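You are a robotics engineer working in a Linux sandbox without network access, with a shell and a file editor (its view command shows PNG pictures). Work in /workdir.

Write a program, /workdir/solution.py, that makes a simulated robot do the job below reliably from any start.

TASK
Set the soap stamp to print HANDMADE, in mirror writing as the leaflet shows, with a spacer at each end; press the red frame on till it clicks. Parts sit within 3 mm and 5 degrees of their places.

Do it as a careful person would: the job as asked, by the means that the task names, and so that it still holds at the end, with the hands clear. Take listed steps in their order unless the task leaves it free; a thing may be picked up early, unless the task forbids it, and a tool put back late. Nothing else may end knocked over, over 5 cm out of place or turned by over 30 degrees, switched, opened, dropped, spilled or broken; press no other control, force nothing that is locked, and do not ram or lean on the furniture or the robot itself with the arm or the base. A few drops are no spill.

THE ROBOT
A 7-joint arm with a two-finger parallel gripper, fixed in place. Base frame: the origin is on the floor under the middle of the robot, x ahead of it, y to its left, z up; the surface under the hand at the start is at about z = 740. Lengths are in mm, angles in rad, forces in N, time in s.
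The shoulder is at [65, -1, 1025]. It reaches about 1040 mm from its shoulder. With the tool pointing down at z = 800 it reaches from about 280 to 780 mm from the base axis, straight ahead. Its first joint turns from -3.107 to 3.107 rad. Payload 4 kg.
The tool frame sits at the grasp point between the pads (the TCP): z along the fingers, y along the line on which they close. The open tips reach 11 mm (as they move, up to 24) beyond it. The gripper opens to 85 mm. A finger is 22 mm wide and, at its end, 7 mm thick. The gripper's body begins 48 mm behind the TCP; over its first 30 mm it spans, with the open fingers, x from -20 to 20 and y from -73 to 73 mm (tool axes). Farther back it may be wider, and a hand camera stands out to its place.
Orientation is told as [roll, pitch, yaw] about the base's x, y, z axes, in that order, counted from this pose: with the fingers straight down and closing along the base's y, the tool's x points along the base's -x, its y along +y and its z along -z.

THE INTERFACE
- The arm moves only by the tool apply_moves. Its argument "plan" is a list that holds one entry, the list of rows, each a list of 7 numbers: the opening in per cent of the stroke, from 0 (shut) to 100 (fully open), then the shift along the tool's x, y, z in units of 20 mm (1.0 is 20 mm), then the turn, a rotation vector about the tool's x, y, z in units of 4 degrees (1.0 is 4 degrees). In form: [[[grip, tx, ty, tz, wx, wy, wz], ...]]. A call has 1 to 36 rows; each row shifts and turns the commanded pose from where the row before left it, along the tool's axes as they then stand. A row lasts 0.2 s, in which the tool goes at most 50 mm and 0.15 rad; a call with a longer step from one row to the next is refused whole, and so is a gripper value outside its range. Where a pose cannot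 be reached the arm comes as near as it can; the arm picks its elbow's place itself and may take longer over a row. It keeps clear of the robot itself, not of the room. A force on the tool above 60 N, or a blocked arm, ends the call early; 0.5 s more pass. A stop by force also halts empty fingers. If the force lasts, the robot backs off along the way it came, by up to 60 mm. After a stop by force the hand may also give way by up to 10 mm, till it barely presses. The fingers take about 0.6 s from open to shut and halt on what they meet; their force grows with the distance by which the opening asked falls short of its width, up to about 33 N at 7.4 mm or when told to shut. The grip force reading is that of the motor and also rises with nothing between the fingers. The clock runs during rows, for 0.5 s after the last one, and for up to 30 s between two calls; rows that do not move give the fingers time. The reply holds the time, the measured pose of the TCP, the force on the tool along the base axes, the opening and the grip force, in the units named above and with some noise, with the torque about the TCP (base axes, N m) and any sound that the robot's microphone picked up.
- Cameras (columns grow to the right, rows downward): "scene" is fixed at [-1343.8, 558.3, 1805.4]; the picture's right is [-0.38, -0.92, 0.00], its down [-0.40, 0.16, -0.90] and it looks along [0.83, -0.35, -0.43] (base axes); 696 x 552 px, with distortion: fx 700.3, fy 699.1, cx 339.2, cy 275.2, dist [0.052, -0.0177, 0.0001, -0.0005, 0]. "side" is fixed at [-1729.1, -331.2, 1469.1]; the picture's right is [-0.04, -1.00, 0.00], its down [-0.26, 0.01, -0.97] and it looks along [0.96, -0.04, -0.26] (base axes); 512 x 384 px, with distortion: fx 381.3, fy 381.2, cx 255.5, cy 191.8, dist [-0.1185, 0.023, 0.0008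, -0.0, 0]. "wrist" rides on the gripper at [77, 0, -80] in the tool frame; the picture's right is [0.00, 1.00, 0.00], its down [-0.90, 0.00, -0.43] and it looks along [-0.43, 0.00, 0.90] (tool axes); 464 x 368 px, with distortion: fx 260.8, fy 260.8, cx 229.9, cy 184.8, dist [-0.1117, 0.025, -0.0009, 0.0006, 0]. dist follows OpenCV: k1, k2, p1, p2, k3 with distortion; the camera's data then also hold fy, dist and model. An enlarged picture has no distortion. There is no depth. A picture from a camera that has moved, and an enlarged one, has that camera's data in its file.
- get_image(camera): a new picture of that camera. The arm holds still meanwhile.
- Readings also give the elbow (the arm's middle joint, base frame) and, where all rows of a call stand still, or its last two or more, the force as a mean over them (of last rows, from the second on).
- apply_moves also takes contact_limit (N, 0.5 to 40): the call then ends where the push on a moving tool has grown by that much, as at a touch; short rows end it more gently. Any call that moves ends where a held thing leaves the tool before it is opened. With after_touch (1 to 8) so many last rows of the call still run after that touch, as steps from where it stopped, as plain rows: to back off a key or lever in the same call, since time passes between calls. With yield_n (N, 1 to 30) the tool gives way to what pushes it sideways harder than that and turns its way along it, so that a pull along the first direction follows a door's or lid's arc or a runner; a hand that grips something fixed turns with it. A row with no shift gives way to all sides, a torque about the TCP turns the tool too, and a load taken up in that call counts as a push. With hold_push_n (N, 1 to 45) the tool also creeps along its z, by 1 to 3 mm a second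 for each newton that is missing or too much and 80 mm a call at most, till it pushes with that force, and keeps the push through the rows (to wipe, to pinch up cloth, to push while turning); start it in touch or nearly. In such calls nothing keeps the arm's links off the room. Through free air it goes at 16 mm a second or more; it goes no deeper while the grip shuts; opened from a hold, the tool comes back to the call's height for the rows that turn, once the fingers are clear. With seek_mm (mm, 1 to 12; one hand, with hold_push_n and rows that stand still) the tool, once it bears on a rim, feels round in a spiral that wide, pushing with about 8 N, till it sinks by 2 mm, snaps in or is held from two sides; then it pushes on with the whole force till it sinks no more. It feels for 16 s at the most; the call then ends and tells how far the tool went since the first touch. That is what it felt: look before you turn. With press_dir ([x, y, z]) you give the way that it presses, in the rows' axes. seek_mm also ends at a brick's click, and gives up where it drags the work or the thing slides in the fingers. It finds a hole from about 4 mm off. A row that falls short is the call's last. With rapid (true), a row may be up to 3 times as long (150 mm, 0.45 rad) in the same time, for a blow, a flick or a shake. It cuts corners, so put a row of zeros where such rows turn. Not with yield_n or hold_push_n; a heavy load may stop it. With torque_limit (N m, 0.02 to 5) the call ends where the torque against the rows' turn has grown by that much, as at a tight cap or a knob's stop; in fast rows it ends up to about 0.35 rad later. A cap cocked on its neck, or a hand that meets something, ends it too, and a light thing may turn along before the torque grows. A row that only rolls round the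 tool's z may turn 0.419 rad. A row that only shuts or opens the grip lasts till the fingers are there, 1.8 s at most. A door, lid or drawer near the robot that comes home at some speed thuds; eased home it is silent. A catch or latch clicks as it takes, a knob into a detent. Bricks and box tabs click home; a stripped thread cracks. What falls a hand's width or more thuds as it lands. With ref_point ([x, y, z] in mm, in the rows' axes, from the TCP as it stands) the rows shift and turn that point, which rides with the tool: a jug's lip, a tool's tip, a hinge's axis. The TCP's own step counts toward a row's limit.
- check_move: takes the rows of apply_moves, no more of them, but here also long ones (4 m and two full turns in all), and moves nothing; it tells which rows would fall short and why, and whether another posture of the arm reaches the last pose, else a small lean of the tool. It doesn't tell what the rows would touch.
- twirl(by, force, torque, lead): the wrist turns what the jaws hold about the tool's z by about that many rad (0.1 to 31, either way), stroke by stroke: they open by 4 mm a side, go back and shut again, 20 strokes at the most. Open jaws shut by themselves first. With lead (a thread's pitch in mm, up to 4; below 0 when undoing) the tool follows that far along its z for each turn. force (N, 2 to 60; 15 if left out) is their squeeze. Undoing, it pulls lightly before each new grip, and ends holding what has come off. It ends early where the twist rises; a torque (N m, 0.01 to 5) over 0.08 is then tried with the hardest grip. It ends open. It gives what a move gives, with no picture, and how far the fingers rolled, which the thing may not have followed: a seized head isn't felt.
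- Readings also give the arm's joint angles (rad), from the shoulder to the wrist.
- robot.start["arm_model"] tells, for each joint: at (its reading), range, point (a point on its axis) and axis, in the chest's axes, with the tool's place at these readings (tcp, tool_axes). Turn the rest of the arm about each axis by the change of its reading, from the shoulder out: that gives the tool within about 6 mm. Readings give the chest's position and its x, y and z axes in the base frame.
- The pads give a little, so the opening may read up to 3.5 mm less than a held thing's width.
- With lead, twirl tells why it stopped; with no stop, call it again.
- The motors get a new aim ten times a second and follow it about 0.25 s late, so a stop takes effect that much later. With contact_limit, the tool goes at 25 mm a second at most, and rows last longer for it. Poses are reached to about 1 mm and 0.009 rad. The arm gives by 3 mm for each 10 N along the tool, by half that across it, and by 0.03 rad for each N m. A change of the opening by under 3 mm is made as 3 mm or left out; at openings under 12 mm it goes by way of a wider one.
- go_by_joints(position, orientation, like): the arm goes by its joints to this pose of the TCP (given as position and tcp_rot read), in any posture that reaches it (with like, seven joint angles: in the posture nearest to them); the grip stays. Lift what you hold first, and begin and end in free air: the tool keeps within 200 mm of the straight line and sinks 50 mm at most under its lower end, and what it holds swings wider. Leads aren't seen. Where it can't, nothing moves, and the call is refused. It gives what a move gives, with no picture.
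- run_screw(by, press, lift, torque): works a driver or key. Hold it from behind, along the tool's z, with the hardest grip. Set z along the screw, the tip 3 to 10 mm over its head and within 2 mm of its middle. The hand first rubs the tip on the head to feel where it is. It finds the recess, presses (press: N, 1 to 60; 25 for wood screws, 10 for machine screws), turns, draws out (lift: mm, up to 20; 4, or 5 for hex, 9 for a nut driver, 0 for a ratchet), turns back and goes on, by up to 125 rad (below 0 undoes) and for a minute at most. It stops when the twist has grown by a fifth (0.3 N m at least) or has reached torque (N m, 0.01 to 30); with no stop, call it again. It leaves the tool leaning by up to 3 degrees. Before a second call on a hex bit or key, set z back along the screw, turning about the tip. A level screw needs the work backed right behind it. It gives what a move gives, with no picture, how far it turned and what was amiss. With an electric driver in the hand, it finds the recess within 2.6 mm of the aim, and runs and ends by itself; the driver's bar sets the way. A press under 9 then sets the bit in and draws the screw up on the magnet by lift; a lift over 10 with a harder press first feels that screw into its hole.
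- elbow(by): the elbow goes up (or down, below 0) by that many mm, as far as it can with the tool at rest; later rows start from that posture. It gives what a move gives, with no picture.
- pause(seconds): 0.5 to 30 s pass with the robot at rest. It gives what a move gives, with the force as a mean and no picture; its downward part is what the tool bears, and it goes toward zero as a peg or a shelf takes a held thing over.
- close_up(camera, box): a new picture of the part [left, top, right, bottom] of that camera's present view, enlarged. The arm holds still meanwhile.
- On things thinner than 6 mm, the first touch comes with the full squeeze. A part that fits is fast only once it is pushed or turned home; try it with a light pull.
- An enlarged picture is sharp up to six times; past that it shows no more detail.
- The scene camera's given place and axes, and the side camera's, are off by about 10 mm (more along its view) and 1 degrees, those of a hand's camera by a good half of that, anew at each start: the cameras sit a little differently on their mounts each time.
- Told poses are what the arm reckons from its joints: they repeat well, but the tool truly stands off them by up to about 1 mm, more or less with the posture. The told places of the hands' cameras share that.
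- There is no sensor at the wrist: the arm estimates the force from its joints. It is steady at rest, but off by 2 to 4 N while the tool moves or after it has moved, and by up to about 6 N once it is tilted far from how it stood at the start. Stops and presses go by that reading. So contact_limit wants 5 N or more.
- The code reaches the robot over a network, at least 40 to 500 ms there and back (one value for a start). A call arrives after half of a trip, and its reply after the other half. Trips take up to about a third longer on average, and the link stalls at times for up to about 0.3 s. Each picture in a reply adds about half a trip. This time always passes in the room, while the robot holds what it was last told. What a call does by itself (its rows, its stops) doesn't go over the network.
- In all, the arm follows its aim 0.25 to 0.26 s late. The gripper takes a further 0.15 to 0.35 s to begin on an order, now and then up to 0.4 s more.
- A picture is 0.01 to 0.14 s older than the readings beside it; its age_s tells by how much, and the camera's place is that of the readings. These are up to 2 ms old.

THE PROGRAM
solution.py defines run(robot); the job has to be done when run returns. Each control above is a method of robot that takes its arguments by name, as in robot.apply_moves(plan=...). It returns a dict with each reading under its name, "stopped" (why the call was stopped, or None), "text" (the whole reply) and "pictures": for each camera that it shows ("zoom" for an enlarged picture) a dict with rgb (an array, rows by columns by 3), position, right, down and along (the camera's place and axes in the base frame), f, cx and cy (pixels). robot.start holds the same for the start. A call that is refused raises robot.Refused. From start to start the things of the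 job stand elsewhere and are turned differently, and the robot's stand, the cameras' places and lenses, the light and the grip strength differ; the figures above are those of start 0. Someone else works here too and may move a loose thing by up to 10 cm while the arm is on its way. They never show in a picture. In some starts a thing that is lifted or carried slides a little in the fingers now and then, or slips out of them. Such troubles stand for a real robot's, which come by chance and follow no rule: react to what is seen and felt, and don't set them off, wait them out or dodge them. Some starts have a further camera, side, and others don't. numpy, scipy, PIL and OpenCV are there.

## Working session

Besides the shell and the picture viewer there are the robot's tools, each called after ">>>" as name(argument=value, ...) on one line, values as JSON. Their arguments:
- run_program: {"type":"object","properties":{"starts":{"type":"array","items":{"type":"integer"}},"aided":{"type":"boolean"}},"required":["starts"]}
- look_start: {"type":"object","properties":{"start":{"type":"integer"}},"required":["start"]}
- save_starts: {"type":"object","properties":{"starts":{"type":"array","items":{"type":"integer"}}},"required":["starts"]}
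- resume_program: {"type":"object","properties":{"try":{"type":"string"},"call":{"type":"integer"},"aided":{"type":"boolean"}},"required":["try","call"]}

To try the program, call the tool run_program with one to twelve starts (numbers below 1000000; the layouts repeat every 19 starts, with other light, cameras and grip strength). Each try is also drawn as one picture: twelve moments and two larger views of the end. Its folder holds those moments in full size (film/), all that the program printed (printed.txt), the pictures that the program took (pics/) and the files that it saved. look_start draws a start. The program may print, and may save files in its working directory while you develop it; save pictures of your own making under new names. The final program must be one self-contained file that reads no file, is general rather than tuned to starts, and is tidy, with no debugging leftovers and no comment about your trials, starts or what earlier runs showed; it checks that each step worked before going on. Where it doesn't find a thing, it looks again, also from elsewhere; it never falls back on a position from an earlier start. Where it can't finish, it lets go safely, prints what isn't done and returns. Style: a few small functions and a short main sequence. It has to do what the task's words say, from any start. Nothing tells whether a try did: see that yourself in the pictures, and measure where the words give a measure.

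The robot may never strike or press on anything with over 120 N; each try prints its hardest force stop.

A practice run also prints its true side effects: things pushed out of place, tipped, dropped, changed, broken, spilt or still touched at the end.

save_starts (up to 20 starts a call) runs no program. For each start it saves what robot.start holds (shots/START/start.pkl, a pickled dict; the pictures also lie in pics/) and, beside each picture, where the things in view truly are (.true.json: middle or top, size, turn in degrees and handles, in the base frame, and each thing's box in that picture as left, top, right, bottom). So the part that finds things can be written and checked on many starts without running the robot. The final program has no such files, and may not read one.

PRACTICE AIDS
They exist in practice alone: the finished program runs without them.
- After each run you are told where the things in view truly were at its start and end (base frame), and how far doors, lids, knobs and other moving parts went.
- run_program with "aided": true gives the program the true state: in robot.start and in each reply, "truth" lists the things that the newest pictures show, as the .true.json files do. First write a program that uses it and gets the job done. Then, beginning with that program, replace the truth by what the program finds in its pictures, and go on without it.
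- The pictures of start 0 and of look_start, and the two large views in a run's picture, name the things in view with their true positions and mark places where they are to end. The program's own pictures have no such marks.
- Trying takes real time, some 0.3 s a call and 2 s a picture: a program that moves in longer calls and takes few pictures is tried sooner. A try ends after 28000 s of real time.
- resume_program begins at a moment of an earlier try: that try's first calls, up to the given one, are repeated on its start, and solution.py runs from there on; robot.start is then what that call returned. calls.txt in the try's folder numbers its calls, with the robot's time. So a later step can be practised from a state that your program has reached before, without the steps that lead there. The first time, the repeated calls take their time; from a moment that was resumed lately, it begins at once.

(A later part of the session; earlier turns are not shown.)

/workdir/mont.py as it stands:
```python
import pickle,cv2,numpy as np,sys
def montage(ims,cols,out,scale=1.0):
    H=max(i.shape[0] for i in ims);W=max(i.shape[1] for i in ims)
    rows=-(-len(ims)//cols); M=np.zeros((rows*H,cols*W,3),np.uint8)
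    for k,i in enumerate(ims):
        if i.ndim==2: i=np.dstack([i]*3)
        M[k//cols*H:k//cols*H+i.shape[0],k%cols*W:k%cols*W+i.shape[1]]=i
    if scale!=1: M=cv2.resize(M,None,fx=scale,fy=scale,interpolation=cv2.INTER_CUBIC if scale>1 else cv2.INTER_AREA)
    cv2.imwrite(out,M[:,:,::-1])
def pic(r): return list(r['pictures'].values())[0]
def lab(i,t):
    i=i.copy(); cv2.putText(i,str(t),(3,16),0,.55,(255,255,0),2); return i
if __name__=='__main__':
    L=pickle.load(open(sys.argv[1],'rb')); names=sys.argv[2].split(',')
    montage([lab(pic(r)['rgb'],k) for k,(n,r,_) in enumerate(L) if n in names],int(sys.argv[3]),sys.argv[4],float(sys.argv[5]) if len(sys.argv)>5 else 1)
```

```bash
cd /workdir; cat src/d_find.py src/e_hand.py
```

```text
# ---------------------------------------------------------------- finding parts in a picture

SYMMETRIC = ("H", "N", "spacer", "frame", "stamp")  # the same both ways round
LEVEL = (2, 2, 2, 0, 0, 3)  # slack for a part that stands flat
FREE = (3, 3, 3, 5, 5, 5)


def best_spot(view, level, size, gap, red=False):
    """The pose on this level where something of this size stands out best from mat and trays, and its score."""
    ahead = (view.tool @ view.mount)[:3, 2]
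    points, colours, shown = view.plan(shift(*view.eye + ahead * (level - view.eye[2]) / ahead[2]), 320, 2)
    warmth = np.where(shown, tint(colours)[..., 0], -0.15)
    thing, redness = np.clip((warmth + 0.2) / 0.14, 0, 1), np.clip((warmth - 0.25) / 0.2, 0, 1)
    wanted = np.where(shown, redness, 0.4) if red else thing - redness
    x, y = np.meshgrid(*[span(max(size) / 2 + gap + 16, 2)] * 2)
    yaws, scores = np.arange(0, 180, 4 if size[0] != size[1] else 180), []
    for cos, sin in zip(np.cos(np.radians(yaws)), np.sin(np.radians(yaws))):
        beyond = np.maximum(abs(x * cos + y * sin) - size[0] / 2, abs(y * cos - x * sin) - size[1] / 2)
        inside, around = (beyond < 0) & (beyond > (-10 if red else -30)), (beyond > gap) & (beyond < gap + 8)
        scores.append(cv2.filter2D(wanted, -1, inside / inside.sum()) - cv2.filter2D(thing, -1, around / around.sum()))
    k, row, column = np.unravel_index(np.argmax(scores), np.shape(scores))
    return shift(*points[row, column]) @ turn(z=yaws[k]), scores[k][row, column]


def bare_spot(view, near):
    """The pose nearest to a given one on the table where the mat is bare all round."""
    points, colours, shown = view.plan(near, 150, 2)
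    tints = cv2.blur(tint(colours), (3, 3))
    mat = shown & (abs(tints - np.median(tints[shown & (tints[..., 0] < -0.2)], axis=0)).max(2) < 0.16)
    room = 2 * cv2.distanceTransform(np.pad(np.uint8(mat), 1), cv2.DIST_L2, 5)[1:-1, 1:-1]
    merit = np.minimum(room, 60) - 0.15 * np.linalg.norm(points - near[:3, 3], axis=2)
    return shift(*points.reshape(-1, 3)[merit.argmax()])


def read_glyph(view, place, reach):
    """The letter that stands within reach of a place, or None, and its pose."""
    scale, size, guesses = 4, 57, []
    brightness = np.exp(view.plan(shift(*place[:3, 3] + (0, 0, GLYPH_TOP)), reach + 7, 1 / scale)[1][..., 0])
    for letter, yaw in product(GLYPH_STROKES, range(0, 360, 8)):
        glyph = cv2.GaussianBlur(np.float32(glyph_picture(letter, yaw, size, scale)), (0, 0), 1.2)
        _, likeness, _, (column, row) = cv2.minMaxLoc(cv2.matchTemplate(brightness, glyph, cv2.TM_CCOEFF_NORMED))
        spot = place[:3, 3] + (column / scale - reach, row / scale - reach, 0)
        guesses.append((likeness, letter, shift(*spot) @ turn(z=yaw)))
    readings = []
    for likeness, letter, pose in sorted(guesses, key=lambda guess: -guess[0])[:25]:
        pose, score = rank([view], SHAPES[letter], [pose @ turn(z=t) for t in (-3, 0, 3)], grid(0.3, 0.3))[0]
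        readings.append(((likeness + score) / 2, letter, pose))
    score, letter, pose = max(readings, key=lambda reading: reading[0])
    return letter if score > 0.7 else None, pose


def settle(views, name, pose, reach, swing, slack=LEVEL):
    """Fits a part that stands flat within reach (mm) and swing (degrees) of a pose.  Returns pose and score."""
    shape, large = SHAPES[name], name in ("stamp", "frame")
    step = 1.5 if large else 0.7
    for reach, step, turns in ((reach, step, span(swing, 1 if large else 4)), (step, step / 3, span(1, 1))):
        pose, _ = rank(views[-1:], shape, [pose @ turn(z=t) for t in turns], grid(reach, step), blur=step / 2)[0]
    pose = refine(views, shape, pose, slack, (1.5, 0.8) if large else (0.6, 0.3))
    return pose, agreement(views[-1:], shape, pose)


def triangulate(views, shape, guesses, reach, step, solids):
    """Fits a part that may lie anyhow: in the first view across the line of sight, in the others along it."""
    sight = guesses[0][:3, 3] - views[0].eye
    camera = Rotation.align_vectors([sight], [(0, 0, 1)])[0]
    ranking = rank(views[:1], shape, guesses, camera.apply(grid(reach, step)), blur=step / 2)
    depths = camera.apply(grid((step, step, 25), step))
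    ranking = rank(views, shape, [pose for pose, _ in ranking[:150]], depths, blur=step / 2)
    for view in views:
        view.screens += solids
    poses = [refine(views, shape, pose, FREE, (step, step / 2, step / 4)) for pose, _ in ranking[:15]]
    return rank(views, shape, poses)[0]


# ---------------------------------------------------------------- the hand

class Hand:
    """The arm with its gripper and camera."""

    REACH, WRIST = 722, 309.5  # shoulder to wrist at most, wrist to grasp point

    def __init__(self, robot):
        self.robot, self.reading = robot, robot.start
        joints = robot.start["arm_model"]["point"]
        self.shoulder = np.add(robot.start["chest position"], (*joints[0][:2], joints[1][2]))
        self.aim, self.opening, self.mount = self.pose, 85.0, NOMINAL_MOUNT
        self.held = self.origin = None  # the held part in the tool's axes, and the tool where it took it
        self.snapped = False

    @property
    def pose(self):
        pose = shift(*self.reading["position"])
        pose[:3, :3] = Rotation.from_euler("xyz", self.reading["tcp_rot"]).as_matrix()
        return pose @ FLIP

    def bearing(self, pose):
        x, y = pose[:2, 3] - self.shoulder[:2]
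        return np.degrees(np.arctan2(y, x))

    def stretch(self, pose):
        """From the shoulder to the wrist with the tool at this pose."""
        return np.linalg.norm(carry(pose, (0, 0, -self.WRIST)) - self.shoulder)

    def within_reach(self, goal):
        """The goal, leant about the fingertips as little as the arm's length demands."""
        sideways = abs(np.sin(np.radians(yaw_of(goal @ FLIP) - self.bearing(goal)))) > 0.5
        leans = (turn(x=angle) if sideways else turn(y=angle) for angle in sorted(span(20, 0.5), key=abs))
        poses = (goal @ shift(z=20) @ lean @ shift(z=-20) for lean in leans)
        return next((pose for pose in poses if self.stretch(pose) < self.REACH), goal)

    def path_to(self, goal, step):
        """Poses along the straight line to goal, turning the way round that the last joint allows."""
        yaws = np.array([yaw_of(pose @ FLIP) for pose in (self.aim, goal)])
        bearings = np.array([self.bearing(pose) for pose in (self.aim, goal)])
        now = np.degrees(self.reading["joint angles"][-1]) - 180
        now += wrap(yaws[0] - bearings[0] - now)
        then = now + wrap(yaws[1] - bearings[1] - now)
        then += 360 if then < -368 else -360 if then > 8 else 0
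        a, b = (np.r_[pose[:3, 3], six_of(turn(z=-yaw) @ pose @ FLIP)[3:5], yaw]
                for pose, yaw in zip((self.aim, goal), bearings + (now, then)))
        count = int(np.ceil(max(np.linalg.norm(b[:3] - a[:3]) / step, abs(b - a)[3:].sum() / 8, 1)))
        return [shift(*p[:3]) @ turn(z=p[5]) @ turn(*p[3:5]) @ FLIP for p in np.linspace(a, b, count + 1)[1:]]

    def send(self, poses, **options):
        """One call that moves the tool through the poses."""
        steps = [six_of(inv(a) @ b) / (20, 20, 20, 4, 4, 4) for a, b in zip([self.aim] + poses, poses)]
        rows = [[self.opening / 0.85, *map(float, step)] for step in steps]
        self.reading, before, self.aim = self.robot.apply_moves(plan=[rows], **options), self.aim, poses[-1]
        heard = self.reading["text"].partition("heard:")[2]
        self.snapped |= "snap" in heard or "click" in heard
        if self.reading["stopped"]:
            nearest = min([before] + poses, key=lambda pose: np.linalg.norm(six_of(inv(pose) @ self.pose)))
            miss = six_of(inv(nearest) @ self.pose)
            on_line = "row's line" in self.reading["stopped"] and abs(miss[3:]).max() < 1
            self.aim = nearest @ shift(*miss[:3]) if on_line else self.pose
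        if self.held is not None and self.reading["width"] < 5:
            self.held = None
            raise Mishap("a part slipped out of the fingers")

    def go(self, goal, step=40, touch=None):
        """Moves in a straight line, with touch only till it feels that force.  Tells whether it got there."""
        path = self.path_to(goal, step) + [goal]
        for first in range(0, len(path), 36):
            self.send(path[first:first + 36], **({"contact_limit": touch} if touch else {}))
            miss = six_of(inv(self.aim) @ self.pose)
            if self.reading["stopped"] or (not touch and abs(miss).max() > 4):
                self.aim = self.aim if self.reading["stopped"] else self.pose
                return False
        if not touch:
            self.aim = self.aim @ nudge(miss * (0.3, 0.3, 0.3, 0.15, 0.15, 0.15))
        return True

    def land(self, goal, press):
        """Feels its way to a goal and pushes on by press mm.  Tells whether nothing stopped it well short."""
        way = goal[:3, 3] - self.aim[:3, 3]
        way /= np.linalg.norm(way)
        if self.go(shift(*-14 * way) @ goal, step=4, touch=7):
            self.go(goal, step=1.2, touch=7)
        if (goal[:3, 3] - self.pose[:3, 3]) @ way > 6.5:
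            return False
        self.send([shift(*(press - back) * way) @ goal for back in (3, 1.5, 0, 0)])
        return True

    def travel(self, goal):
        """Goes to a pose in free air."""
        return self.go(self.within_reach(goal), step=40 if self.held is None else 25)

    def rise_to(self, height):
        if height > self.aim[2, 3]:
            self.go(self.within_reach(shift(z=height - self.aim[2, 3]) @ self.aim), step=12)

    def grip(self, held, least):
        """Shuts the fingers on a part that is at least that wide."""
        opening, self.opening = self.opening, 0
        self.send([self.aim] * 3)
        if self.reading["width"] < least:
            self.let_go(opening)
            raise Mishap("the fingers missed a part")
        self.held, self.origin = held, self.pose

    def let_go(self, opening=None):
        """Opens the fingers and draws them back."""
        self.held, self.opening = None, opening or self.reading["width"] + 7.5
        self.send([self.aim] * 3)
        self.go(self.within_reach(self.aim @ shift(z=-32)), step=8)

    def look(self, point=None, size=None):
        """A view of everything, or one enlarged to show size mm around a point."""
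        frame = self.robot.start["pictures"]["wrist"]
        whole = np.array(frame["rgb"].shape[1::-1])
        middle, half = whole / 2, whole / 2
        if point is not None:
            local = carry(inv(self.pose @ self.mount), point)
            ray = local[:2] / max(local[2], 1)
            half = half * np.clip(size * frame["f"] / max(local[2], 1) / whole[1], 1 / 6, 1)
            middle = np.clip(ray * frame["f"] + (frame["cx"], frame["cy"]), half, whole - half)
        corners = [int(round(c)) for c in (*(middle - half), *(middle + half))]
        picture = self.robot.close_up(camera="wrist", box=corners)["pictures"]["zoom"]
        axes = np.transpose([picture["right"], picture["down"], picture["along"]])
        tool = self.pose
        tool[:3, :3] = Rotation.from_matrix(axes @ NOMINAL_MOUNT[:3, :3].T).as_matrix()
        return View(picture, tool, self.reading["width"], self.mount)
```

```bash
cd /workdir; cat src/f_look.py
```

```text
# ---------------------------------------------------------------- looking for the parts

OVERHEAD = shift(32, 0, 160) @ FLIP  # shows all that lies within a hand's length
BLOCK_ATTITUDES = [turn(z=yaw) @ turn(y=tilt) @ turn(z=spin) @ shift(z=-11)
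                   for yaw, tilt in product(range(0, 360, 12), range(0, 181, 15))
                   for spin in range(0, 180, 15 if tilt % 180 else 180)]
FRAME_ATTITUDES = [turn(z=yaw) @ turn(y=pitch) @ turn(x=roll) @ shift(z=-5)
                   for yaw, pitch, roll in product(span(8, 2), span(20, 4), span(72, 12))]


class Bench:
    """What is known of the things on the table."""

    def __init__(self):
        self.stamp = shift(400, 400, 740 + STAMP_HEIGHT)
        self.count = 0  # blocks that stand in the row
        self.pictures = {}  # the stamp from above, by that count
        self.loose = []  # (name, pose) of the other blocks; one that lies badly is just a "block"
        self.homes = {}  # where each part was first seen
        self.trouble = None  # where the hand was at the last mishap, till that is cleared up
        self.misses = 0  # grips that failed in a row

    @property
    def table(self):
        return self.stamp[2, 3] - STAMP_HEIGHT

    def solids(self, near=None):
        row = [box(11.9, 15, -SLOT_DEPTH, 22 - SLOT_DEPTH) + (along, 0, 0) for along in PLACES[:self.count]]
        solids = [(self.stamp, STAMP_BOXES + row)] + [(pose, BODY) for _, pose in self.loose]
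        return [solid for solid in solids if near is None or apart(solid[0], near) < 160]

    def note(self, name, pose):
        if all(np.linalg.norm(middle(pose) - middle(other)) > 8 for _, other in self.loose):
            self.loose.append((name, pose))
            self.homes.setdefault(name, pose)


def middle(block):
    return carry(block, (0, 0, 11))


def above(hand, point, height, yaw=-90):
    """A level pose over a point, turned by yaw from the way that the arm reaches out."""
    return shift(*point[:2], height) @ turn(z=hand.bearing(shift(*point)) + yaw)


def facing(hand, name, pose):
    """A part that looks the same both ways round is taken as it reads from the robot's side."""
    if name in SYMMETRIC and abs(wrap(yaw_of(pose) - hand.bearing(pose) + 100)) > 90:
        return pose @ turn(z=180)
    return pose


def sweep(hand, bench, near):
    """Wide views of the table from one place after another, beginning near a pose."""
    rings = [(540, 260, range(0, 91, 15)), (440, 230, range(0, 106, 21)), (600, 290, range(8, 110, 17))]
    for radius, height, bearings in rings:
        for bearing in sorted(bearings, key=lambda b: abs(b - hand.bearing(near))):
            station = shift(*hand.shoulder[:2], bench.table + height) @ turn(z=bearing) @ shift(x=radius)
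            hand.opening = 85
            hand.travel(station @ turn(z=-90) @ FLIP)
            yield hand.look()


def locate(hand, bench, name, first, place):
    """The pose of a block or the frame that lies anyhow where a close view shows a place, or None."""
    attitudes, size, reach, step = (FRAME_ATTITUDES, 200, 15, 2.5) if name == "frame" else (BLOCK_ATTITUDES, 60, 9, 1.2)
    views = [first]
    for yaw in (-270, -90, -20):
        hand.travel(above(hand, place[:3, 3], bench.table + 110, yaw) @ FLIP)
        views.append(hand.look(place[:3, 3], size))
    pose, score = triangulate(views, SHAPES[name], [place @ a for a in attitudes], reach, step, bench.solids(place))
    return pose if score > 0.5 else None


def identify(hand, bench, first, place):
    """Notes the block at a place, by its name if it stands upright off the stamp."""
    pose, name = locate(hand, bench, "block", first, place), "block"
    if pose is None:
        return
    if tilt_of(pose) < 6 and pose[2, 3] < bench.table + 7:
        view, pose = hand.look(middle(pose), 50), shift(*pose[:3, 3]) @ turn(z=yaw_of(pose))
        letter, glyph = read_glyph(view, pose, 2)
        top = sample(view.log, view.project(carry(pose, [grid(4, 1) + (0, 0, 22)]))).mean((0, 1))
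        name, pose = (letter, glyph) if letter else ("spacer" if abs(top[0] - top[2]) < 0.3 else name, pose)
    bench.note(name, pose)


def survey(hand, bench, view, around=None):
    """Notes the blocks in a wide view.  Round the place of a mishap none is taken to stand upright."""
    view.erase(bench.solids())
    unread = []
    for _ in range(25):
        place, score = best_spot(view, bench.table + 20, (13, 13), 10)
        if score < (0.68 if around is None else 0.5):
            break
        view.erase([(place, [box(20, 20, -16, 0)])])
        steep = np.linalg.norm(view.eye[:2] - place[:2, 3]) < 0.65 * (view.eye[2] - bench.table)
        if steep if around is None else apart(place, around) < 80:
            close = hand.look(place[:3, 3], 70)
            letter, pose = read_glyph(close, place @ shift(z=TRAY_FLOOR - 20), 9) if around is None else (None, None)
            if letter:
                bench.note(letter, pose)
            else:
                unread.append((close, shift(*place[:3, 3] + (place[:3, 3] - view.eye) * 7 / (view.eye[2] - place[2, 3]))))
    for close, place in unread:
        identify(hand, bench, close, place)


def find_block(hand, bench, name):
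    """Takes a block of this name off the list, or else one that lies badly; searches the table if need be."""
    views = sweep(hand, bench, bench.homes.get(name, bench.stamp))
    while not any(known in (name, "block") for known, _ in bench.loose):
        view = next(views, None)
        if view is None:
            raise Stuck(f"no loose {name} was found")
        survey(hand, bench, view)
    choices = [(known != "block", apart(pose, bench.stamp), i) for i, (known, pose) in enumerate(bench.loose)
               if known in (name, "block")]
    known, pose = bench.loose.pop(min(choices)[2])
    return known, facing(hand, known, pose)


def find_stamp(hand, bench):
    for view in sweep(hand, bench, bench.stamp):
        place, score = best_spot(view, bench.stamp[2, 3], (160, 52), 5)
        if score > 0.6 and view.shows(carry(place, rectangle(160, 52, 0))).all():
            pose, score = settle([hand.look(place[:3, 3], 200)], "stamp", place, 6, 4, (3, 3, 0, 0, 0, 3))
            if score > 0.4:
                return facing(hand, "stamp", pose)
    raise Stuck("the stamp was not found")


def find_frame(hand, bench):
    for view in sweep(hand, bench, bench.homes.get("frame", bench.stamp)):
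        view.erase(bench.solids())
        place, score = best_spot(view, bench.table + 14, (156, 40), 5, red=True)
        if score > 0.4 and view.shows(carry(place, rectangle(156, 40, 0))).all():
            pose = locate(hand, bench, "frame", hand.look(place[:3, 3], 200), place)
            if pose is not None:
                return facing(hand, "frame", pose)
    raise Stuck("the frame was not found")


def calibrate(hand, bench):
    """Finds the stamp, and from views of it all round, where the camera truly sits on the hand."""
    stations = [(-60, 190, -70, 0), (-60, 70, 0, 0), (-90, 130, 0, 20), (-90, 130, 0, -20), (-150, 70, 0, 0),
                (-240, 70, 0, 0), (-240, 190, -70, 0), (-270, 150, 70, 0), (-90, 150, 70, 0)]
    shape = SHAPES["stamp"]
    for _ in range(4):
        stamp, views = find_stamp(hand, bench), []
        for yaw, height, aside, pitch in stations:
            hand.travel(above(hand, stamp[:3, 3], stamp[2, 3], yaw) @ turn(y=pitch) @ shift(aside, 0, height) @ FLIP)
            views.append(hand.look(stamp[:3, 3], 200))
        guesses = [rank([view], shape, [stamp @ turn(z=t) for t in span(4, 2)], grid(48, 2), 2)[0][0] for view in views]
        stamp = refine(views, shape, stamp, (20, 20, 2, 0, 0, 10), (8, 4, 2, 1, 0.8), (8, 8, 8, 2, 2, 2), guesses)
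        if min(agreement([view], shape, stamp) for view in views) > 0.5:
            hand.mount, bench.stamp = views[0].mount, stamp
            return
    raise Stuck("the camera could not be calibrated on the stamp")


def measure_stamp(hand, bench, lookouts, boxes=()):
    """Measures the stamp anew, past the boxes of a held part, and searches for it if it has been moved."""
    focus, size = ((-35, 0, 0), 130) if boxes else ((0, 0, 0), 210)
    for _ in range(5):
        before, views = bench.stamp, []
        for lookout in lookouts:
            hand.travel(before @ lookout)
            views.append(hand.look(carry(before, focus), size))
            views[-1].screens += [(hand.pose @ hand.held, [limits + [[-2], [2]]]) for limits in boxes]
        pose, score = settle(views, "stamp", before, 3, 2, (2, 2, 0, 0, 0, 1))
        if score < 0.6 and boxes:
            raise Mishap("the stamp has been moved")
        if score < 0.6:
            pose = find_stamp(hand, bench)
        bench.stamp = pose @ turn(z=180 * (abs(wrap(yaw_of(pose) - yaw_of(before))) > 90))
        if score >= 0.6 and apart(pose, before) < 2:
            return views[0]
    raise Stuck("the stamp could not be measured")


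def seated(hand, bench, index):
    """Whether the right block is seen standing the right way round at this place of the row."""
    place, face = bench.stamp @ shift(PLACES[index], 0, -SLOT_DEPTH), FACES[ROW[index]]
    view = hand.look(carry(place, (0, 0, 22)), 45)
    poses = [place @ turn(z=t) for t in (-2, 0, 2)]
    return rank([view], face, poses, grid((2.1, 0.9, 0), 0.3) @ place[:3, :3].T)[0][1] > 0.55


def review(hand, bench):
    """Counts the blocks that stand in the row, and notes any other that has come onto the stamp."""
    hand.opening = 85
    view = measure_stamp(hand, bench, [OVERHEAD])
    bench.count = next((k + 1 for k in reversed(range(len(ROW))) if k in bench.pictures and seated(hand, bench, k)), 0)
    points, picture, _ = view.plan(bench.stamp @ shift(z=6), 100, 1)
    change = picture - bench.pictures.setdefault(bench.count, picture)
    change = np.float32(abs(change - np.median(change, axis=(0, 1))).max(2) > 0.2)
    change = cv2.blur(cv2.erode(change, np.ones((2, 2)))[60:-60], (17, 17))
    places = []
    while change.max() > 0.2 and len(places) < 3:
        row, column = np.unravel_index(change.argmax(), change.shape)
        places.append(shift(*points[60 + row, column]))
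        cv2.circle(change, (int(column), int(row)), 20, 0, -1)
    for close, place in [(hand.look(place[:3, 3], 70), place) for place in places]:
        identify(hand, bench, close, place)
```

```bash
cd /workdir; cat src/g_job.py src/z_debug.py
```

```text
# ---------------------------------------------------------------- handling

BLOCK_GRIP = shift(6, 0, 36.5) @ FLIP  # the pads end at the face that goes against the row
FRAME_GRIP = shift(0, 0, 25.5) @ FLIP
BODY_POINTS = fill(BODY, 1)


def grip_for(name):
    """The tool's pose on a part that stands flat, and the part's width between the pads."""
    return (FRAME_GRIP, 40) if name == "frame" else (BLOCK_GRIP, 15)


def hull_of(opening):
    """Points of the gripper that have to stay clear of things; its tips may just touch."""
    return fill(finger_boxes(opening) + [[-1, -1, 0], [1, 1, -1]], 5)


def has_room(bench, name, pose):
    grip, width = grip_for(name)
    return not within(carry(pose @ grip, hull_of(width + 11)), bench.solids(pose)).any()


def take(hand, bench, tool, held, least):
    """Grips a part and lifts it high enough to pass over the row."""
    bench.misses += 1
    if not hand.land(hand.within_reach(tool), 0):
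        raise Mishap("something is in the fingers' way")
    hand.grip(held, least)
    if not hand.go(shift(z=8) @ hand.aim, step=4, touch=12):
        hand.let_go()
        raise Mishap("a part does not come up")
    bench.misses = 0
    hand.rise_to(bench.stamp[2, 3] + 22 + max(held[2, 3], 25))


def put_down(hand, tool):
    """Carries the held part to where the tool has this pose, and lets go of it there."""
    hand.travel(shift(z=max(hand.aim[2, 3] - tool[2, 3], 20)) @ tool)
    landed = hand.land(hand.within_reach(tool), 1.5)
    hand.let_go()
    if not landed:
        raise Mishap("something is in the way of a part")


def pick(hand, bench, name, pose):
    """Takes a close look at a part that stands flat, and lifts it."""
    (grip, width), views = grip_for(name), []
    hand.opening = width + 11
    for offset in (shift(35, 0, 85), shift(0, 0, 38)):
        hand.travel(pose @ offset @ grip)
        views.append(hand.look(middle(pose), 190 if name == "frame" else 50))
        seen, score = settle(views, name, pose, 7, 8, LEVEL if len(views) > 1 else (2, 2, 0, 0, 0, 3))
        if score < 0.45 or (len(views) > 1 and apart(seen, pose) > 4):
            raise Mishap(f"the {name} is not where it was")
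        pose = seen
    if name in GLYPH_STROKES and read_glyph(views[0], pose, 2)[0] != name:
        raise Mishap(f"the {name} is not where it was")
    take(hand, bench, pose @ grip, inv(grip), width - 2.5)


def look_in_hand(hand, name, level=None):
    """Measures how the part sits in the fingers.

    One picture hardly tells how far off a block is, so unless it stands on a known level it is
    taken to have slid along the fingers only.
    """
    part, shape = hand.pose @ hand.held, SHAPES[name]
    view = hand.look(carry(part, (-35, 0, 5)), 110) if name == "frame" else hand.look(middle(part), 40)
    reach = (5, 0.5, 6) if name == "frame" else (0, 0.5, 9) if level is None else (5, 0.5, 0)
    poses = [view.tool @ shift(z=20) @ turn(y=pitch) @ shift(z=-20) @ hand.held for pitch in span(18, 2)]
    if level is not None:
        poses = [shift(z=level - pose[2, 3]) @ pose for pose in poses]
    pose, _ = rank([view], shape, poses, grid(reach, 0.5) @ view.tool[:3, :3].T, blur=0.25)[0]
    pose = refine([view], shape, pose, (*reach, 0, 3, 0.5) if name == "frame" else (*reach, 0, 0.5, 0))
    if agreement([view], shape, pose) < 0.35:
        raise Mishap(f"the {name} sits badly in the fingers")
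    hand.held = inv(view.tool) @ pose


def lower_onto(hand, bench, name, place, press):
    """Lowers the held part onto a place given in the stamp's axes.  Tells whether it got there."""
    over = bench.stamp @ shift(*place[:2], 21)
    hand.rise_to((over @ inv(hand.held))[2, 3])
    hand.travel(over @ inv(hand.held))
    look_in_hand(hand, name)
    hand.go(over @ shift(z=-3) @ inv(hand.held))
    return hand.land(bench.stamp @ shift(*place) @ inv(hand.held), press)


# ---------------------------------------------------------------- putting right what was dropped

def release_lean(held):
    """The tool's lean that stands a held block up, or else lays it flat, and how good that is."""
    leans = np.arange(-28, 51)
    up = np.c_[np.sin(np.radians(leans)), 0 * leans, -np.cos(np.radians(leans))] @ held[:3, :3]
    merits = np.where(up[:, 2] > 0.9, 0.7 + up[:, 2], abs(up[:, :2]).max(1))
    return leans[merits.argmax()], merits.max()


def grip_merit(held):
    """Rates a grip on a block by how much pad bears on it and how well it can be put down."""
    x, y, z = carry(held, BODY_POINTS).T
    near, between = (abs(x) < 12.5) & (z < TIP + 1), (abs(x) < 10.5) & (z < TIP - 0.5)
    area = (between & (y > y[near].max(initial=0) - 0.3)).sum()
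    lean, merit = release_lean(held)
    block, tips = (carry(turn(y=lean), points)[:, 2].max() for points in (np.c_[x, y, z], rectangle(22, 22, TIP)))
    return min(area / 55, 1) + merit if area > 12 and block > tips + 0.5 else 0


def block_grips(hand, bench, pose, leans):
    """Tool poses and openings for a block that lies anyhow, best first."""
    floor, grips = carry(pose, BODY_POINTS)[:, 2].min(), []
    for (axis, opening), sign in product(enumerate((20, 27, 33)), (1, -1)):
        base, across = shift(*middle(pose)), sign * pose[:3, axis]
        if abs(across[2]) > 0.72:
            continue
        base[:3, :3] = Rotation.align_vectors([across, (0, 0, -1)], [(0, 1, 0), (0, 0, 1)], (1e6, 1))[0].as_matrix()
        crosswise = abs(np.cos(np.radians(yaw_of(base @ FLIP) - hand.bearing(base)))) < 0.5
        hull, solids = hull_of(opening), bench.solids(pose)
        for lean, aside, depth in product(leans if crosswise else (0,), span(12, 2), span(12, 1)):
            tool = base @ turn(y=lean) @ shift(aside, 0, depth - TIP)
            merit = grip_merit(inv(tool) @ pose)
            if merit and carry(tool, hull)[:, 2].min() > floor + 1 and not within(carry(tool, hull), solids).any():
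                cost = 0.004 * lean + 0.005 * (abs(aside) + depth + opening) + 0.5 * abs(across[2])
                grips.append((cost - merit, tool, opening))
    return [grip[1:] for grip in sorted(grips, key=lambda grip: grip[0])]


def free_place(hand, bench):
    """A bare place on the mat between the robot and the stamp."""
    near = above(hand, bench.stamp[:3, 3], bench.table, 0) @ shift(x=-110)
    hand.opening = 85
    hand.travel(above(hand, near[:3, 3], bench.table + 50) @ OVERHEAD)
    return bare_spot(hand.look(), near)


def stand_up(hand, bench, pose):
    """Brings a block that lies badly or is hemmed in to a bare place, and stands it up there."""
    place = free_place(hand, bench)
    for _ in range(5):
        grips = block_grips(hand, bench, pose, (0, 25, 52) if apart(pose, place) < 40 else (0,))
        if not grips:
            raise Mishap("a block lies where it cannot be gripped")
        tool, hand.opening = grips[8 * bench.misses % len(grips)]
        for back in (shift(z=70) @ tool, tool):
            hand.travel(back @ shift(z=-35))
        held = inv(tool) @ pose
        take(hand, bench, tool, held, 9)
        yaw = -180 if abs(held[1, 2]) > 0.7 else -90 if wrap(yaw_of(tool @ FLIP) - hand.bearing(tool)) < 0 else -270
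        part = above(hand, place[:3, 3], 0, yaw) @ FLIP @ turn(y=release_lean(held)[0]) @ held
        points = carry(part, BODY_POINTS)
        part = shift(*place[:2, 3] - middle(part)[:2], bench.table - points[:, 2].min()) @ part
        put_down(hand, part @ inv(held))
        known = len(bench.loose)
        hand.rise_to(bench.table + 110)
        hand.travel(above(hand, place[:3, 3], bench.table + 110, -180) @ FLIP)
        identify(hand, bench, hand.look(middle(part), 70), shift(*middle(part)))
        if len(bench.loose) == known:
            raise Mishap("a block is not where it was put")
        if bench.loose[-1][0] != "block":
            return
        pose = bench.loose.pop()[1]
    raise Stuck("a dropped block cannot be stood up")


def lay_flat(hand, bench, pose, side):
    """Takes the frame by one rail and lays it where it first was."""
    roll = np.degrees(np.arcsin(pose[2, 1]))
    rail = pose @ shift(0, 14.25 * side, 5)
    grip = shift(z=TIP - 3) @ FLIP
    tool, hand.opening = rail @ turn(x=np.clip(roll, -35, 35) - roll) @ grip, 19
    for back in (shift(z=70) @ tool, tool):
        hand.travel(back @ shift(z=-35))
    held = inv(rail @ grip) @ pose
    take(hand, bench, tool, held, 8)
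    hand.rise_to(bench.stamp[2, 3] + 60)
    put_down(hand, facing(hand, "frame", bench.homes["frame"]) @ inv(held))


def tidy_up(hand, bench):
    """After a mishap: puts back what the hand still holds, and looks what lies where."""
    hand.rise_to(bench.stamp[2, 3] + 60)
    if hand.held is not None:
        put_down(hand, hand.origin)
    hand.rise_to(bench.stamp[2, 3] + 100)
    if bench.count < len(ROW):
        review(hand, bench)
        hand.travel(above(hand, bench.trouble[:3, 3], bench.stamp[2, 3]) @ OVERHEAD)
        bench.loose = [(name, pose) for name, pose in bench.loose if name == "block" or apart(pose, bench.trouble) > 70
                       or settle([hand.look(middle(pose), 45)], name, pose, 2, 4, (2, 2, 0, 0, 0, 3))[1] > 0.55]
        survey(hand, bench, hand.look(), bench.trouble)
    bench.trouble = None


# ---------------------------------------------------------------- the job

def insert(hand, bench, name):
    """Lowers the held block into the slot clear of the row, slides it home and lets go."""
    along, last = PLACES[bench.count], bench.count == len(ROW) - 1
    entry, home = (along - 0.3, along + 0.4) if last else (along + 4, along - 1)
    for aside in (0, 0.5, -0.5, 1, -1):
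        measure_stamp(hand, bench, [shift(min(entry, -5), 0, 22) @ BLOCK_GRIP], BODY)
        if last and lower_onto(hand, bench, name, (along + 4, 19, 0), 4):  # little room is left: gauge it on the rim
            look_in_hand(hand, name, bench.stamp[2, 3])
        if lower_onto(hand, bench, name, (entry, aside, -SLOT_DEPTH), 4):
            look_in_hand(hand, name, bench.stamp[2, 3] - SLOT_DEPTH)
            hand.send([bench.stamp @ shift(entry, 0, 0.3 - SLOT_DEPTH) @ inv(hand.held)] * 2)
            hand.go(bench.stamp @ shift(home, 0, 0.3 - SLOT_DEPTH) @ inv(hand.held), step=1, touch=10)
            hand.let_go()
            return
        hand.rise_to(bench.stamp[2, 3] + 22 + hand.held[2, 3])
    raise Mishap(f"the {name} does not go into the slot")


def set_block(hand, bench):
    """Sets the next block of the row, unless one has to be stood up first."""
    count = bench.count
    name, pose = find_block(hand, bench, ROW[count])
    if name == "block" or not has_room(bench, name, pose):
        stand_up(hand, bench, pose)
        return
    pick(hand, bench, name, pose)
    insert(hand, bench, name)
    review(hand, bench)
    if bench.count <= count:
        raise Mishap(f"the {name} does not stand in its place")


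def press(hand, bench, along):
    """Presses on the frame's rails with the fingertips, harder by stages, till it snaps home."""
    tool, hand.opening = bench.stamp @ shift(along, 0, 10.7 + TIP) @ FLIP, 23
    hand.travel(shift(z=20) @ tool)
    if hand.land(tool, 0):
        while not (hand.snapped or hand.reading["stopped"]) and hand.aim[2, 3] > tool[2, 3] - 30:
            hand.send([shift(z=-depth) @ hand.aim for depth in (1.5, 3)])
            if hand.reading["wrist_force"][2] > 42:
                break
    hand.go(shift(z=20) @ tool, step=4, touch=40)


def fit_frame(hand, bench):
    """Sets the frame over the type and presses it home.  Tells whether it clicked."""
    pose = find_frame(hand, bench)
    bench.homes.setdefault("frame", pose)
    if tilt_of(pose) > 15 or not has_room(bench, "frame", pose) or bench.misses % 3:
        lay_flat(hand, bench, pose, np.sign(pose[2, 1]) * (-1) ** bench.misses or 1)
        return False
    pick(hand, bench, "frame", pose)
    hand.snapped = False
    for aside in (0, 0.6, -0.6):
        measure_stamp(hand, bench, [shift(6, y, 24) @ FRAME_GRIP for y in (16, -16)], SHAPES["frame"].boxes)
        if lower_onto(hand, bench, "frame", (0, aside, 1), 2):
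            hand.let_go(52)
            for along in (0, -35, 35):
                if not hand.snapped:
                    press(hand, bench, along)
            if hand.snapped:
                return True
            break
        hand.rise_to(bench.stamp[2, 3] + 50)
    raise Mishap("the frame does not click on")


def do_job(hand, bench):
    calibrate(hand, bench)
    review(hand, bench)
    for _ in range(60):
        try:
            if bench.trouble is not None:
                tidy_up(hand, bench)
            elif bench.count < len(ROW):
                set_block(hand, bench)
            elif fit_frame(hand, bench):
                return
        except Mishap as mishap:
            print("Trying again:", mishap)
            bench.trouble = hand.pose
    raise Stuck("too much went wrong")


def run(robot):
    hand, bench = Hand(robot), Bench()
    try:
        do_job(hand, bench)
    except Stuck as why:
        print(f"Not done: {why}; {bench.count} of {len(ROW)} blocks are set and the frame is not on")
    hand.rise_to(bench.stamp[2, 3] + 130)


# ================= DEBUG =================
import pickle as _pk, time as _tm, traceback as _tb
np.set_printoptions(precision=2, suppress=True, linewidth=250)
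_LOG = open("dbg.txt", "w"); _REC = []; _N = [0]; _H = []; _T0 = _tm.time(); _S = {}
def note(*a):
    print(f"[{_N[0]}]", *a, file=_LOG, flush=True)
def _s(x):
    if isinstance(x, np.ndarray) and x.shape == (4, 4): return str(six_of(x))
    if isinstance(x, (tuple, list)): return "(" + " ".join(_s(y) for y in x) + ")" if len(x) < 5 else "<%d>" % len(x)
    if isinstance(x, (float, np.floating)): return "%.2f" % x
    if isinstance(x, View): return "v%d" % x.id
    if isinstance(x, (Hand, Bench, Shape)): return ""
    return str(x)
def _state():
    if "bench" in _S: _REC.append(("state", _N[0], _pk.loads(_pk.dumps({k: v for k, v in vars(_S["bench"]).items() if k != "pictures"})), {k: v for k, v in vars(_S["hand"]).items() if k not in ("robot", "reading")}))
def _wrap(name):
    f = globals()[name]
    def g(*a, **k):
        if name == "do_job": _S.update(hand=a[0], bench=a[1])
        if name in _ENTER: note(">", name, *map(_s, a), "real %.0f" % (_tm.time() - _T0)); _state()
        if name == "triangulate": _REC.append(("tri", [v.id for v in a[0]], a[2][0] @ inv((FRAME_ATTITUDES if a[4] > 2 else BLOCK_ATTITUDES)[0]), a[3], a[4], a[5]))
        try: r = f(*a, **k)
        except Mishap as e:
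            if not hasattr(e, "told"): e.told = 1; note("MISHAP", name, e, six_of(_S["hand"].pose)[:3])
            raise
        if name not in _ENTER and name != "look_in_hand": note("<", name, *map(_s, a[:3]), "=", _s(r))
        if name == "settle": _REC.append(("fit", a[0][-1].id, a[1], r[0], r[1], a[0][-1].mount))
        if name == "triangulate":
            for v in a[0]: _REC.append(("fit", v.id, "frame" if a[4] > 2 else "block", r[0], r[1], v.mount))
            note("TRI", [v.id for v in a[0]], middle(r[0]), "tilt %.0f score %.2f" % (tilt_of(r[0]), r[1]))
        if name == "look_in_hand":
            v = _H[-1]; h = a[0].held; _REC.append(("fit", v.id, a[1], v.tool @ h, agreement([v], SHAPES[a[1]], v.tool @ h), v.mount))
            note("HELD", a[1], "level" if len(a) > 2 else "", six_of(grip_for(a[1])[0] @ h), "%.2f" % _REC[-1][4], "at", six_of(inv(_S["bench"].stamp) @ v.tool @ h)[:3])
        if name == "seated":
            v = _H[-1]; pl = a[1].stamp @ shift(PLACES[a[2]], 0, -SLOT_DEPTH); p, sc = rank([v], FACES[ROW[a[2]]], [pl @ turn(z=t) for t in (-2, 0, 2)], grid((2.1, 0.9, 0), 0.3) @ pl[:3, :3].T)[0]
            note("SEAT", ROW[a[2]], six_of(inv(pl) @ p)[[0, 1, 5]], "%.2f" % sc, r); _REC.append(("fit", v.id, ROW[a[2]], p, sc, v.mount))
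        if name == "identify": note("LOOSE", " ".join(n for n, _ in a[1].loose))
        if name == "calibrate": note("MOUNT", six_of(inv(NOMINAL_MOUNT) @ a[0].mount), _s(a[1].stamp))
        return r
    globals()[name] = g
_ENTER = "do_job set_block pick insert tidy_up stand_up lay_flat fit_frame press review take put_down".split()
for _n in _ENTER + "calibrate find_stamp find_frame find_block identify read_glyph settle triangulate look_in_hand lower_onto seated free_place best_spot".split(): _wrap(_n)
_send, _vinit = Hand.send, View.__init__
def _send2(self, poses, **o):
    before = self.aim
    try: _send(self, poses, **o)
    finally:
        _N[0] += 1; r = self.reading
        extra = [l for l in r["text"].split("\n") if l.split(":")[0] not in ("time", "position", "tcp_rot", "wrist_force", "wrist_torque", "width", "gripper_force", "joint angles", "elbow", "chest position", "chest axes", "joints allow a turn about the tool's z of", "mean force")]
        note("  move", len(poses), o.get("contact_limit", ""), np.array(r["position"]), "miss", six_of(inv(poses[-1]) @ self.pose), "F", r["wrist_force"], "w", r["width"], "t", r["time"], "q", np.degrees(r["joint angles"][2:]).round().astype(int), *(["EXTRA", [e[:60] for e in extra]] if extra else []))
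        _REC.append(("move", _N[0], before, poses, o, self.pose, {k: v for k, v in r.items() if k not in ("pictures",)}))
def _vinit2(self, picture, tool, width, mount):
    _vinit(self, picture, tool, width, mount); _N[0] += 1; self.id = _N[0]; _H[:] = [self]
    _REC.append(("view", self.id, picture, tool, width, mount))
Hand.send, View.__init__ = _send2, _vinit2
_run = run
def run(robot):
    try:
        _run(robot)
    except Exception:
        note(_tb.format_exc()); print(_tb.format_exc()[-600:])
    finally:
        if "bench" in _S: _REC.append(("pictures", 0, _S["bench"].pictures))
        note("END real %.0f" % (_tm.time() - _T0)); _pk.dump(_REC, open("rec.pkl", "wb"))
```

```bash
cd /workdir; ls runs runs/010_start10 runs/010_start10/* | head -60; cat sm.sh ov.py off.py res.py; cat runs/010_start10/dbg.txt | cut -c1-220 | grep -v best_spot | tail -80
```

```text
runs/010_start10/calls.txt
runs/010_start10/dbg.txt
runs/010_start10/film.png
runs/010_start10/printed.txt
runs/010_start10/rec.pkl
runs/010_start10/solution.py

runs:
002_start1
003_start1
004_start1
005_start0
005_start10
005_start11
005_start12
005_start2
005_start3
005_start4
005_start5
005_start6
005_start7
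005_start8
005_start9
006_start1
007_start0
007_start2
007_start3
007_start4
008_start2
009_start10
009_start11
009_start13
009_start5
009_start6
009_start7
009_start8
009_start9
010_start10

runs/010_start10:
calls.txt
dbg.txt
film
film.png
pics
printed.txt
rec.pkl
solution.py

runs/010_start10/film:
00_0s.png
01_11s.png
02_22s.png
03_35s.png
04_58s.png
05_91s.png
06_100s.png
07_127s.png
08_144s.png
09_168s.png
#!/bin/sh
# short summary of a run folder
for d in "$@"; do echo "== $d"; grep -a "${G:-MOUNT\|HELD\|SEAT\|EXTRA\|MISHAP\|TRI\|LOOSE\|Traceback\|Error\|NOTE\|END\|> stand_up\|> lay_flat}" runs/$d/dbg.txt | sed "s/miss \[[^]]*\]//; s/ q \[.*EXTRA/ EXTRA/; s/  */ /g" | cut -c1-${W:-150}; done
from off import *
def rec(d):
    R=pickle.load(open(f'/workdir/runs/{d}/rec.pkl','rb')); V={}
    for r in R:
        if r[0]=='view': V[r[1]]=r
    return R,V
def getview(V,i,mount=None):
    _,_,p,tool,w,m=V[i]; v=View(p,tool,w,m if mount is None else mount); v.id=i; return v
if __name__=='__main__':
    R,V=rec(sys.argv[1]); ids=[int(x) for x in sys.argv[2].split(',')]; ims=[]
    for i in ids:
        F=[r for r in R if r[0]=='fit' and r[1]==i]; v=getview(V,i)
        im=draw(v,None,None,1)
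        if F: im=draw(v,SHAPES[F[-1][2]],F[-1][3],1,im)
        ims.append(lab(im,f'{i}'+(f' {F[-1][2]} {F[-1][4]:.2f}' if F else '')))
    montage(ims,min(4,len(ims)),'v/a.png')
import sys,pickle,time,numpy as np,cv2
from mont import *
np.set_printoptions(precision=2,suppress=True,linewidth=200)
import glob
for f in sorted(glob.glob('/workdir/src/[a-g]_*.py')): exec(open(f).read())
def mkview(r,l,mount=None):
    p=dict(pic(r))
    if 'dist' in p:
        K=np.array([[p['f'],0,p['cx']-.5],[0,p['f'],p['cy']-.5],[0,0,1]]); p['rgb']=cv2.undistort(p['rgb'],K,np.array(p['dist']))
    A=np.array([p['right'],p['down'],p['along']]).T; u,_,v=np.linalg.svd(A); T=np.eye(4); T[:3,:3]=u@v@NOMINAL_MOUNT[:3,:3].T; T[:3,3]=l['position']
    V=View(p,T,l['width'],NOMINAL_MOUNT if mount is None else mount); V.rgb=p['rgb']; return V
def draw(v,shape,pose,z=2,im=None):
    if im is None:
        im=cv2.resize(np.uint8(np.clip(255*((np.exp(v.log)-8).clip(0)/255)**.8,0,255)),None,fx=z,fy=z,interpolation=cv2.INTER_CUBIC)
    if shape is not None:
        for q in v.outline(shape,pose)[1]: cv2.circle(im,tuple(np.int32(((q+.5)*z-.5)*16)),14,(255,0,255),-1,cv2.LINE_AA,4)
    return im
STARTS=(0,2,3,4,5,6,7,8,9,10,11,12)
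def load(s): return pickle.load(open(f'/workdir/runs/005_start{s}/log.pkl','rb')),pickle.load(open(f'/workdir/runs/005_start{s}/truth.pkl','rb'))
"""res.py RUN CALL body.py : builds solution.py that goes on from that call with the state restored"""
from ov import *
import subprocess,re
d,n,body=sys.argv[1],int(sys.argv[2]),open(sys.argv[3]).read()
R,V=rec(d); s=int(d.split('start')[1])
S=pickle.load(open(f'shots/{s%19}/start.pkl','rb'))
nxt=[r for r in R if r[0]=='move' and r[1]>n]; last=[r for r in R if r[0]=='move' and r[1]<=n][-1]
aim=nxt[0][2] if nxt else last[3][-1]
fits=[r for r in R if r[0]=='fit' and r[2]=='stamp' and r[1]<=n and r[4]>.6]
mount=[r for r in R if r[0]=='view' and r[1]<=n][-1][5]
stamp=fits[-1][3]
if len(sys.argv)>4: opening=float(sys.argv[4])
else: opening=0
subprocess.run('./build.sh')
open('solution.py','a').write(f'''

def _restore(robot):
    st=robot.start
    st.setdefault("arm_model",{S['arm_model']!r}); st["chest position"]=[0,0,1025.]
    st["pictures"]={{"wrist":dict(rgb=np.zeros((368,464,3)),f=260.8,cx=229.9,cy=184.8)}}
    hand,bench=Hand(robot),Bench()
    hand.aim=np.array({aim.tolist()}); hand.mount=np.array({mount.tolist()}); hand.opening={opening}
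    bench.stamp=np.array({stamp.tolist()}); _N[0]={n}
    return hand,bench
def _run(robot):
    hand,bench=_restore(robot)
'''+''.join('    '+l+'\n' for l in body.split('\n')))
[49] > review   real 241
[50]   move 11  [424.9 369.3 924.9] miss [-0.05  0.28 -0.81  0.    0.23 -0.06] F [-0.5, 1.3, -1.2] w 84.8 t 140.2 q [-3 82  2 64 11]
[51] < settle (v51) stamp [ 441.97  396.43  764.09   -0.     -0.   -122.68] = ([ 442.5   396.23  764.09   -0.     -0.   -122.68] 0.89)
[52] < seated   0 = False
[52] SEAT spacer [ 2.1 -0.9  2. ] 0.44 False
[53]   move 13  [333.5 452.  924.4] miss [ 0.43  0.56 -0.31  0.    0.06 -0.13] F [-0.1, -0.1, 0.3] w 84.8 t 144.4 q [-26  79  17  67  81]
[54] < settle (v54) spacer [260.43 514.8  743.17   0.     0.   134.16] = ([260.48 514.7  743.17   0.     0.   133.09] 0.77)
[57]   move 25  [341.9 446.9 849.8] miss [-0.2   0.65  0.29 -0.   -0.11 -0.14] F [-0.7, -0.4, 0.5] w 84.8 t 158.6 q [ 21  86 -17  56 -76]
[59]   move 24  [342.8 447.1 850. ] miss [-0.45  0.    0.09  0.    0.23 -0.18] F [-0.1, 0.4, 0.1] w 84.8 t 164.5 q [-26  85  21  57  74]
[61]   move 10  [342.6 447.  849.8] miss [ 0.06 -0.38  0.29 -0.11  0.06 -0.36] F [-0.2, 0.9, 0.4] w 84.8 t 167.6 q [-44  84  36  62 133]
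[62] < triangulate (v56 v58 v60 v62)  <4020> = ([340.55 450.55 744.28  -0.11  -0.48 -49.89] 0.79)
[62] TRI [56, 58, 60, 62] [340.48 450.61 755.28] tilt 0 score 0.79
[63] < read_glyph v63 [340.55 450.55 744.28   0.     0.   -49.89] 2 = (None [340.75 450.35 744.28   0.     0.   -51.  ])
[63] < identify   v56 = None
[63] LOOSE spacer spacer
[63] > set_block   real 326
[63] < find_block   spacer = (spacer [340.55 450.55 744.28   0.     0.   -49.89])
[63] > pick   spacer [340.55 450.55 744.28   0.     0.   -49.89] real 326
[64]   move 12  [367.  419.6 865.9] miss [ 0.29  0.29 -0.12  0.11 -0.   -0.21] F [0.0, 1.0, -1.1] w 26.2 t 189.6 q [-23  85  18  57  63]
[65] < settle (v65) spacer [340.55 450.55 744.28   0.     0.   -49.89] = ([340.19 450.7  744.28   0.     0.   -50.2 ] 0.66)
[66]   move 3  [343.8 445.7 818.2] miss [-0.16 -0.42  0.58  0.11 -0.   -0.01] F [0.3, 1.1, 0.9] w 26.2 t 191.4 q [-21  86  19  52  57]
[67] < settle (v65 v67) spacer [340.19 450.7  744.28   0.     0.   -50.2 ] = ([340.05 450.45 743.52   0.     0.   -50.07] 0.89)
[67] > take   [343.9  445.85 780.02  76.17 163.09  -0.  ] [   6.     0.    36.5   -0.  -180.    -0. ] 12.50 real 332
[68]   move 8 7 [343.9 445.6 793.7] miss [-0.21 -0.21  0.32  0.11  0.    0.12] F [-0.1, 1.8, 1.0] w 26.2 t 194.4 q [-21  87  20  49  56]
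[69]   move 13 7 [343.8 445.5 779.9] miss [-0.21 -0.3   0.12  0.11  0.    0.12] F [0.7, 1.5, 0.2] w 26.2 t 197.7 q [-20  88  21  47  56]
[70]   move 4  [344.  445.7 778.8] miss [-0.18 -0.02  1.22  0.11  0.    0.12] F [-0.4, 1.0, 0.6] w 26.2 t 199.3 q [-20  88  21  47  56]
[71]   move 3  [344.  445.7 779. ] miss [-0.18 -0.02  1.02  0.    0.    0.12] F [-0.2, 1.4, 1.1] w 14.7 t 201.2 q [-20  88  21  47  56]
[72]   move 3 12 [343.8 445.6 787.9] miss [-0.13 -0.24  0.12  0.    0.    0.12] F [0.1, 1.0, -0.7] w 14.7 t 202.6 q [-21  87  21  48  56]
[73]   move 4  [343.9 445.7 822.5] miss [-0.12 -0.1   0.09  0.    0.    0.12] F [-0.5, 0.9, -0.9] w 14.7 t 204.1 q [-22  86  19  52  57]
[73] > insert   spacer real 348
[74]   move 11  [466.4 434.2 821.9] miss [ 0.26 -0.38  0.69 -0.11  0.   -0.35] F [0.2, 1.6, -1.0] w 14.7 t 207.1 q [-3 70  3 59  9]
[75] < settle (v75) stamp [ 442.5   396.23  764.09   -0.     -0.   -122.68] = ([ 441.9   397.32  764.09   -0.     -0.   -122.74] 0.91)
[76]   move 2  [466.3 434.  820.8] miss [-0.55  0.69  0.79 -0.11 -0.    0.04] F [0.7, 1.4, -0.4] w 14.7 t 208.7 q [-3 70  2 59  9]
[77] HELD spacer  [ 0.59 -0.6  -0.95  0.   -1.31  0.  ] 0.69 at [-49.44   0.15  19.25]
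[78]   move 2  [466.3 434.7 818.7] miss [ 0.29 -0.29  0.72 -0.   -0.27  0.04] F [1.1, 1.0, -0.1] w 14.7 t 210.4 q [-3 72  2 57  9]
[79]   move 5 7 [467.1 434.3 805. ] miss [0.35 0.64 0.42 0.11 0.07 0.1 ] F [0.5, 0.9, 0.6] w 14.7 t 212.2 q [-3 73  2 55  9]
[80]   move 13 7 [466.9 434.4 790.9] miss [0.37 0.38 0.52 0.11 0.07 0.1 ] F [0.2, 0.6, 1.0] w 14.7 t 215.6 q [-3 73  2 53  9]
[81]   move 4  [467.2 434.7 790.8] miss [ 0.88  0.46 -3.37 -0.    0.18  0.04] F [-0.9, -0.9, 7.3] w 14.7 t 217.1 q [-3 73  2 53  9]
[81] < lower_onto   spacer = True
[82] HELD spacer level [  2.8   -0.6   -0.26   0.   -10.26   0.  ] 0.60 at [-49.26   0.43  -9.95]
[83]   move 2  [467.2 434.7 790.8] miss [ 4.31  0.47 -0.05 -0.   -8.77  0.04] F [-0.9, -0.9, 7.3] w 14.7 t 217.1 q [-3 73  2 53  9]
[83] Traceback (most recent call last):
  File "solution.py", line 1085, in run
    _run(robot)
    ~~~~^^^^^^^
  File "solution.py", line 1021, in run
    do_job(hand, bench)
    ~~~~~~^^^^^^^^^^^^^
  File "solution.py", line 1048, in g
    try: r = f(*a, **k)
             ~^^^^^^^^^
  File "solution.py", line 1009, in do_job
    set_block(hand, bench)
    ~~~~~~~~~^^^^^^^^^^^^^
  File "solution.py", line 1048, in g
    try: r = f(*a, **k)
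             ~^^^^^^^^^
  File "solution.py", line 960, in set_block
    insert(hand, bench, name)
    ~~~~~~^^^^^^^^^^^^^^^^^^^
  File "solution.py", line 1048, in g
    try: r = f(*a, **k)
             ~^^^^^^^^^
  File "solution.py", line 944, in insert
    hand.send([bench.stamp @ shift(entry, 0, 0.3 - SLOT_DEPTH) @ inv(hand.held)] * 2)
    ~~~~~~~~~^^^^^^^^^^^^^^^^^^^^^^^^^^^^^^^^^^^^^^^^^^^^^^^^^^^^^^^^^^^^^^^^^^^^^^^^
  File "solution.py", line 1072, in _send2
    try: _send(self, poses, **o)
         ~~~~~^^^^^^^^^^^^^^^^^^
  File "solution.py", line 453, in send
    self.reading, before, self.aim = self.robot.apply_moves(plan=[rows], **options), self.aim, poses[-1]
                                     ~~~~~~~~~~~~~~~~~~~~~~^^^^^^^^^^^^^^^^^^^^^^^^
           ~~~~~~~~~~~~^^
Refused: row 1 steps farther than a row can; nothing moved

[83] END real 369
```

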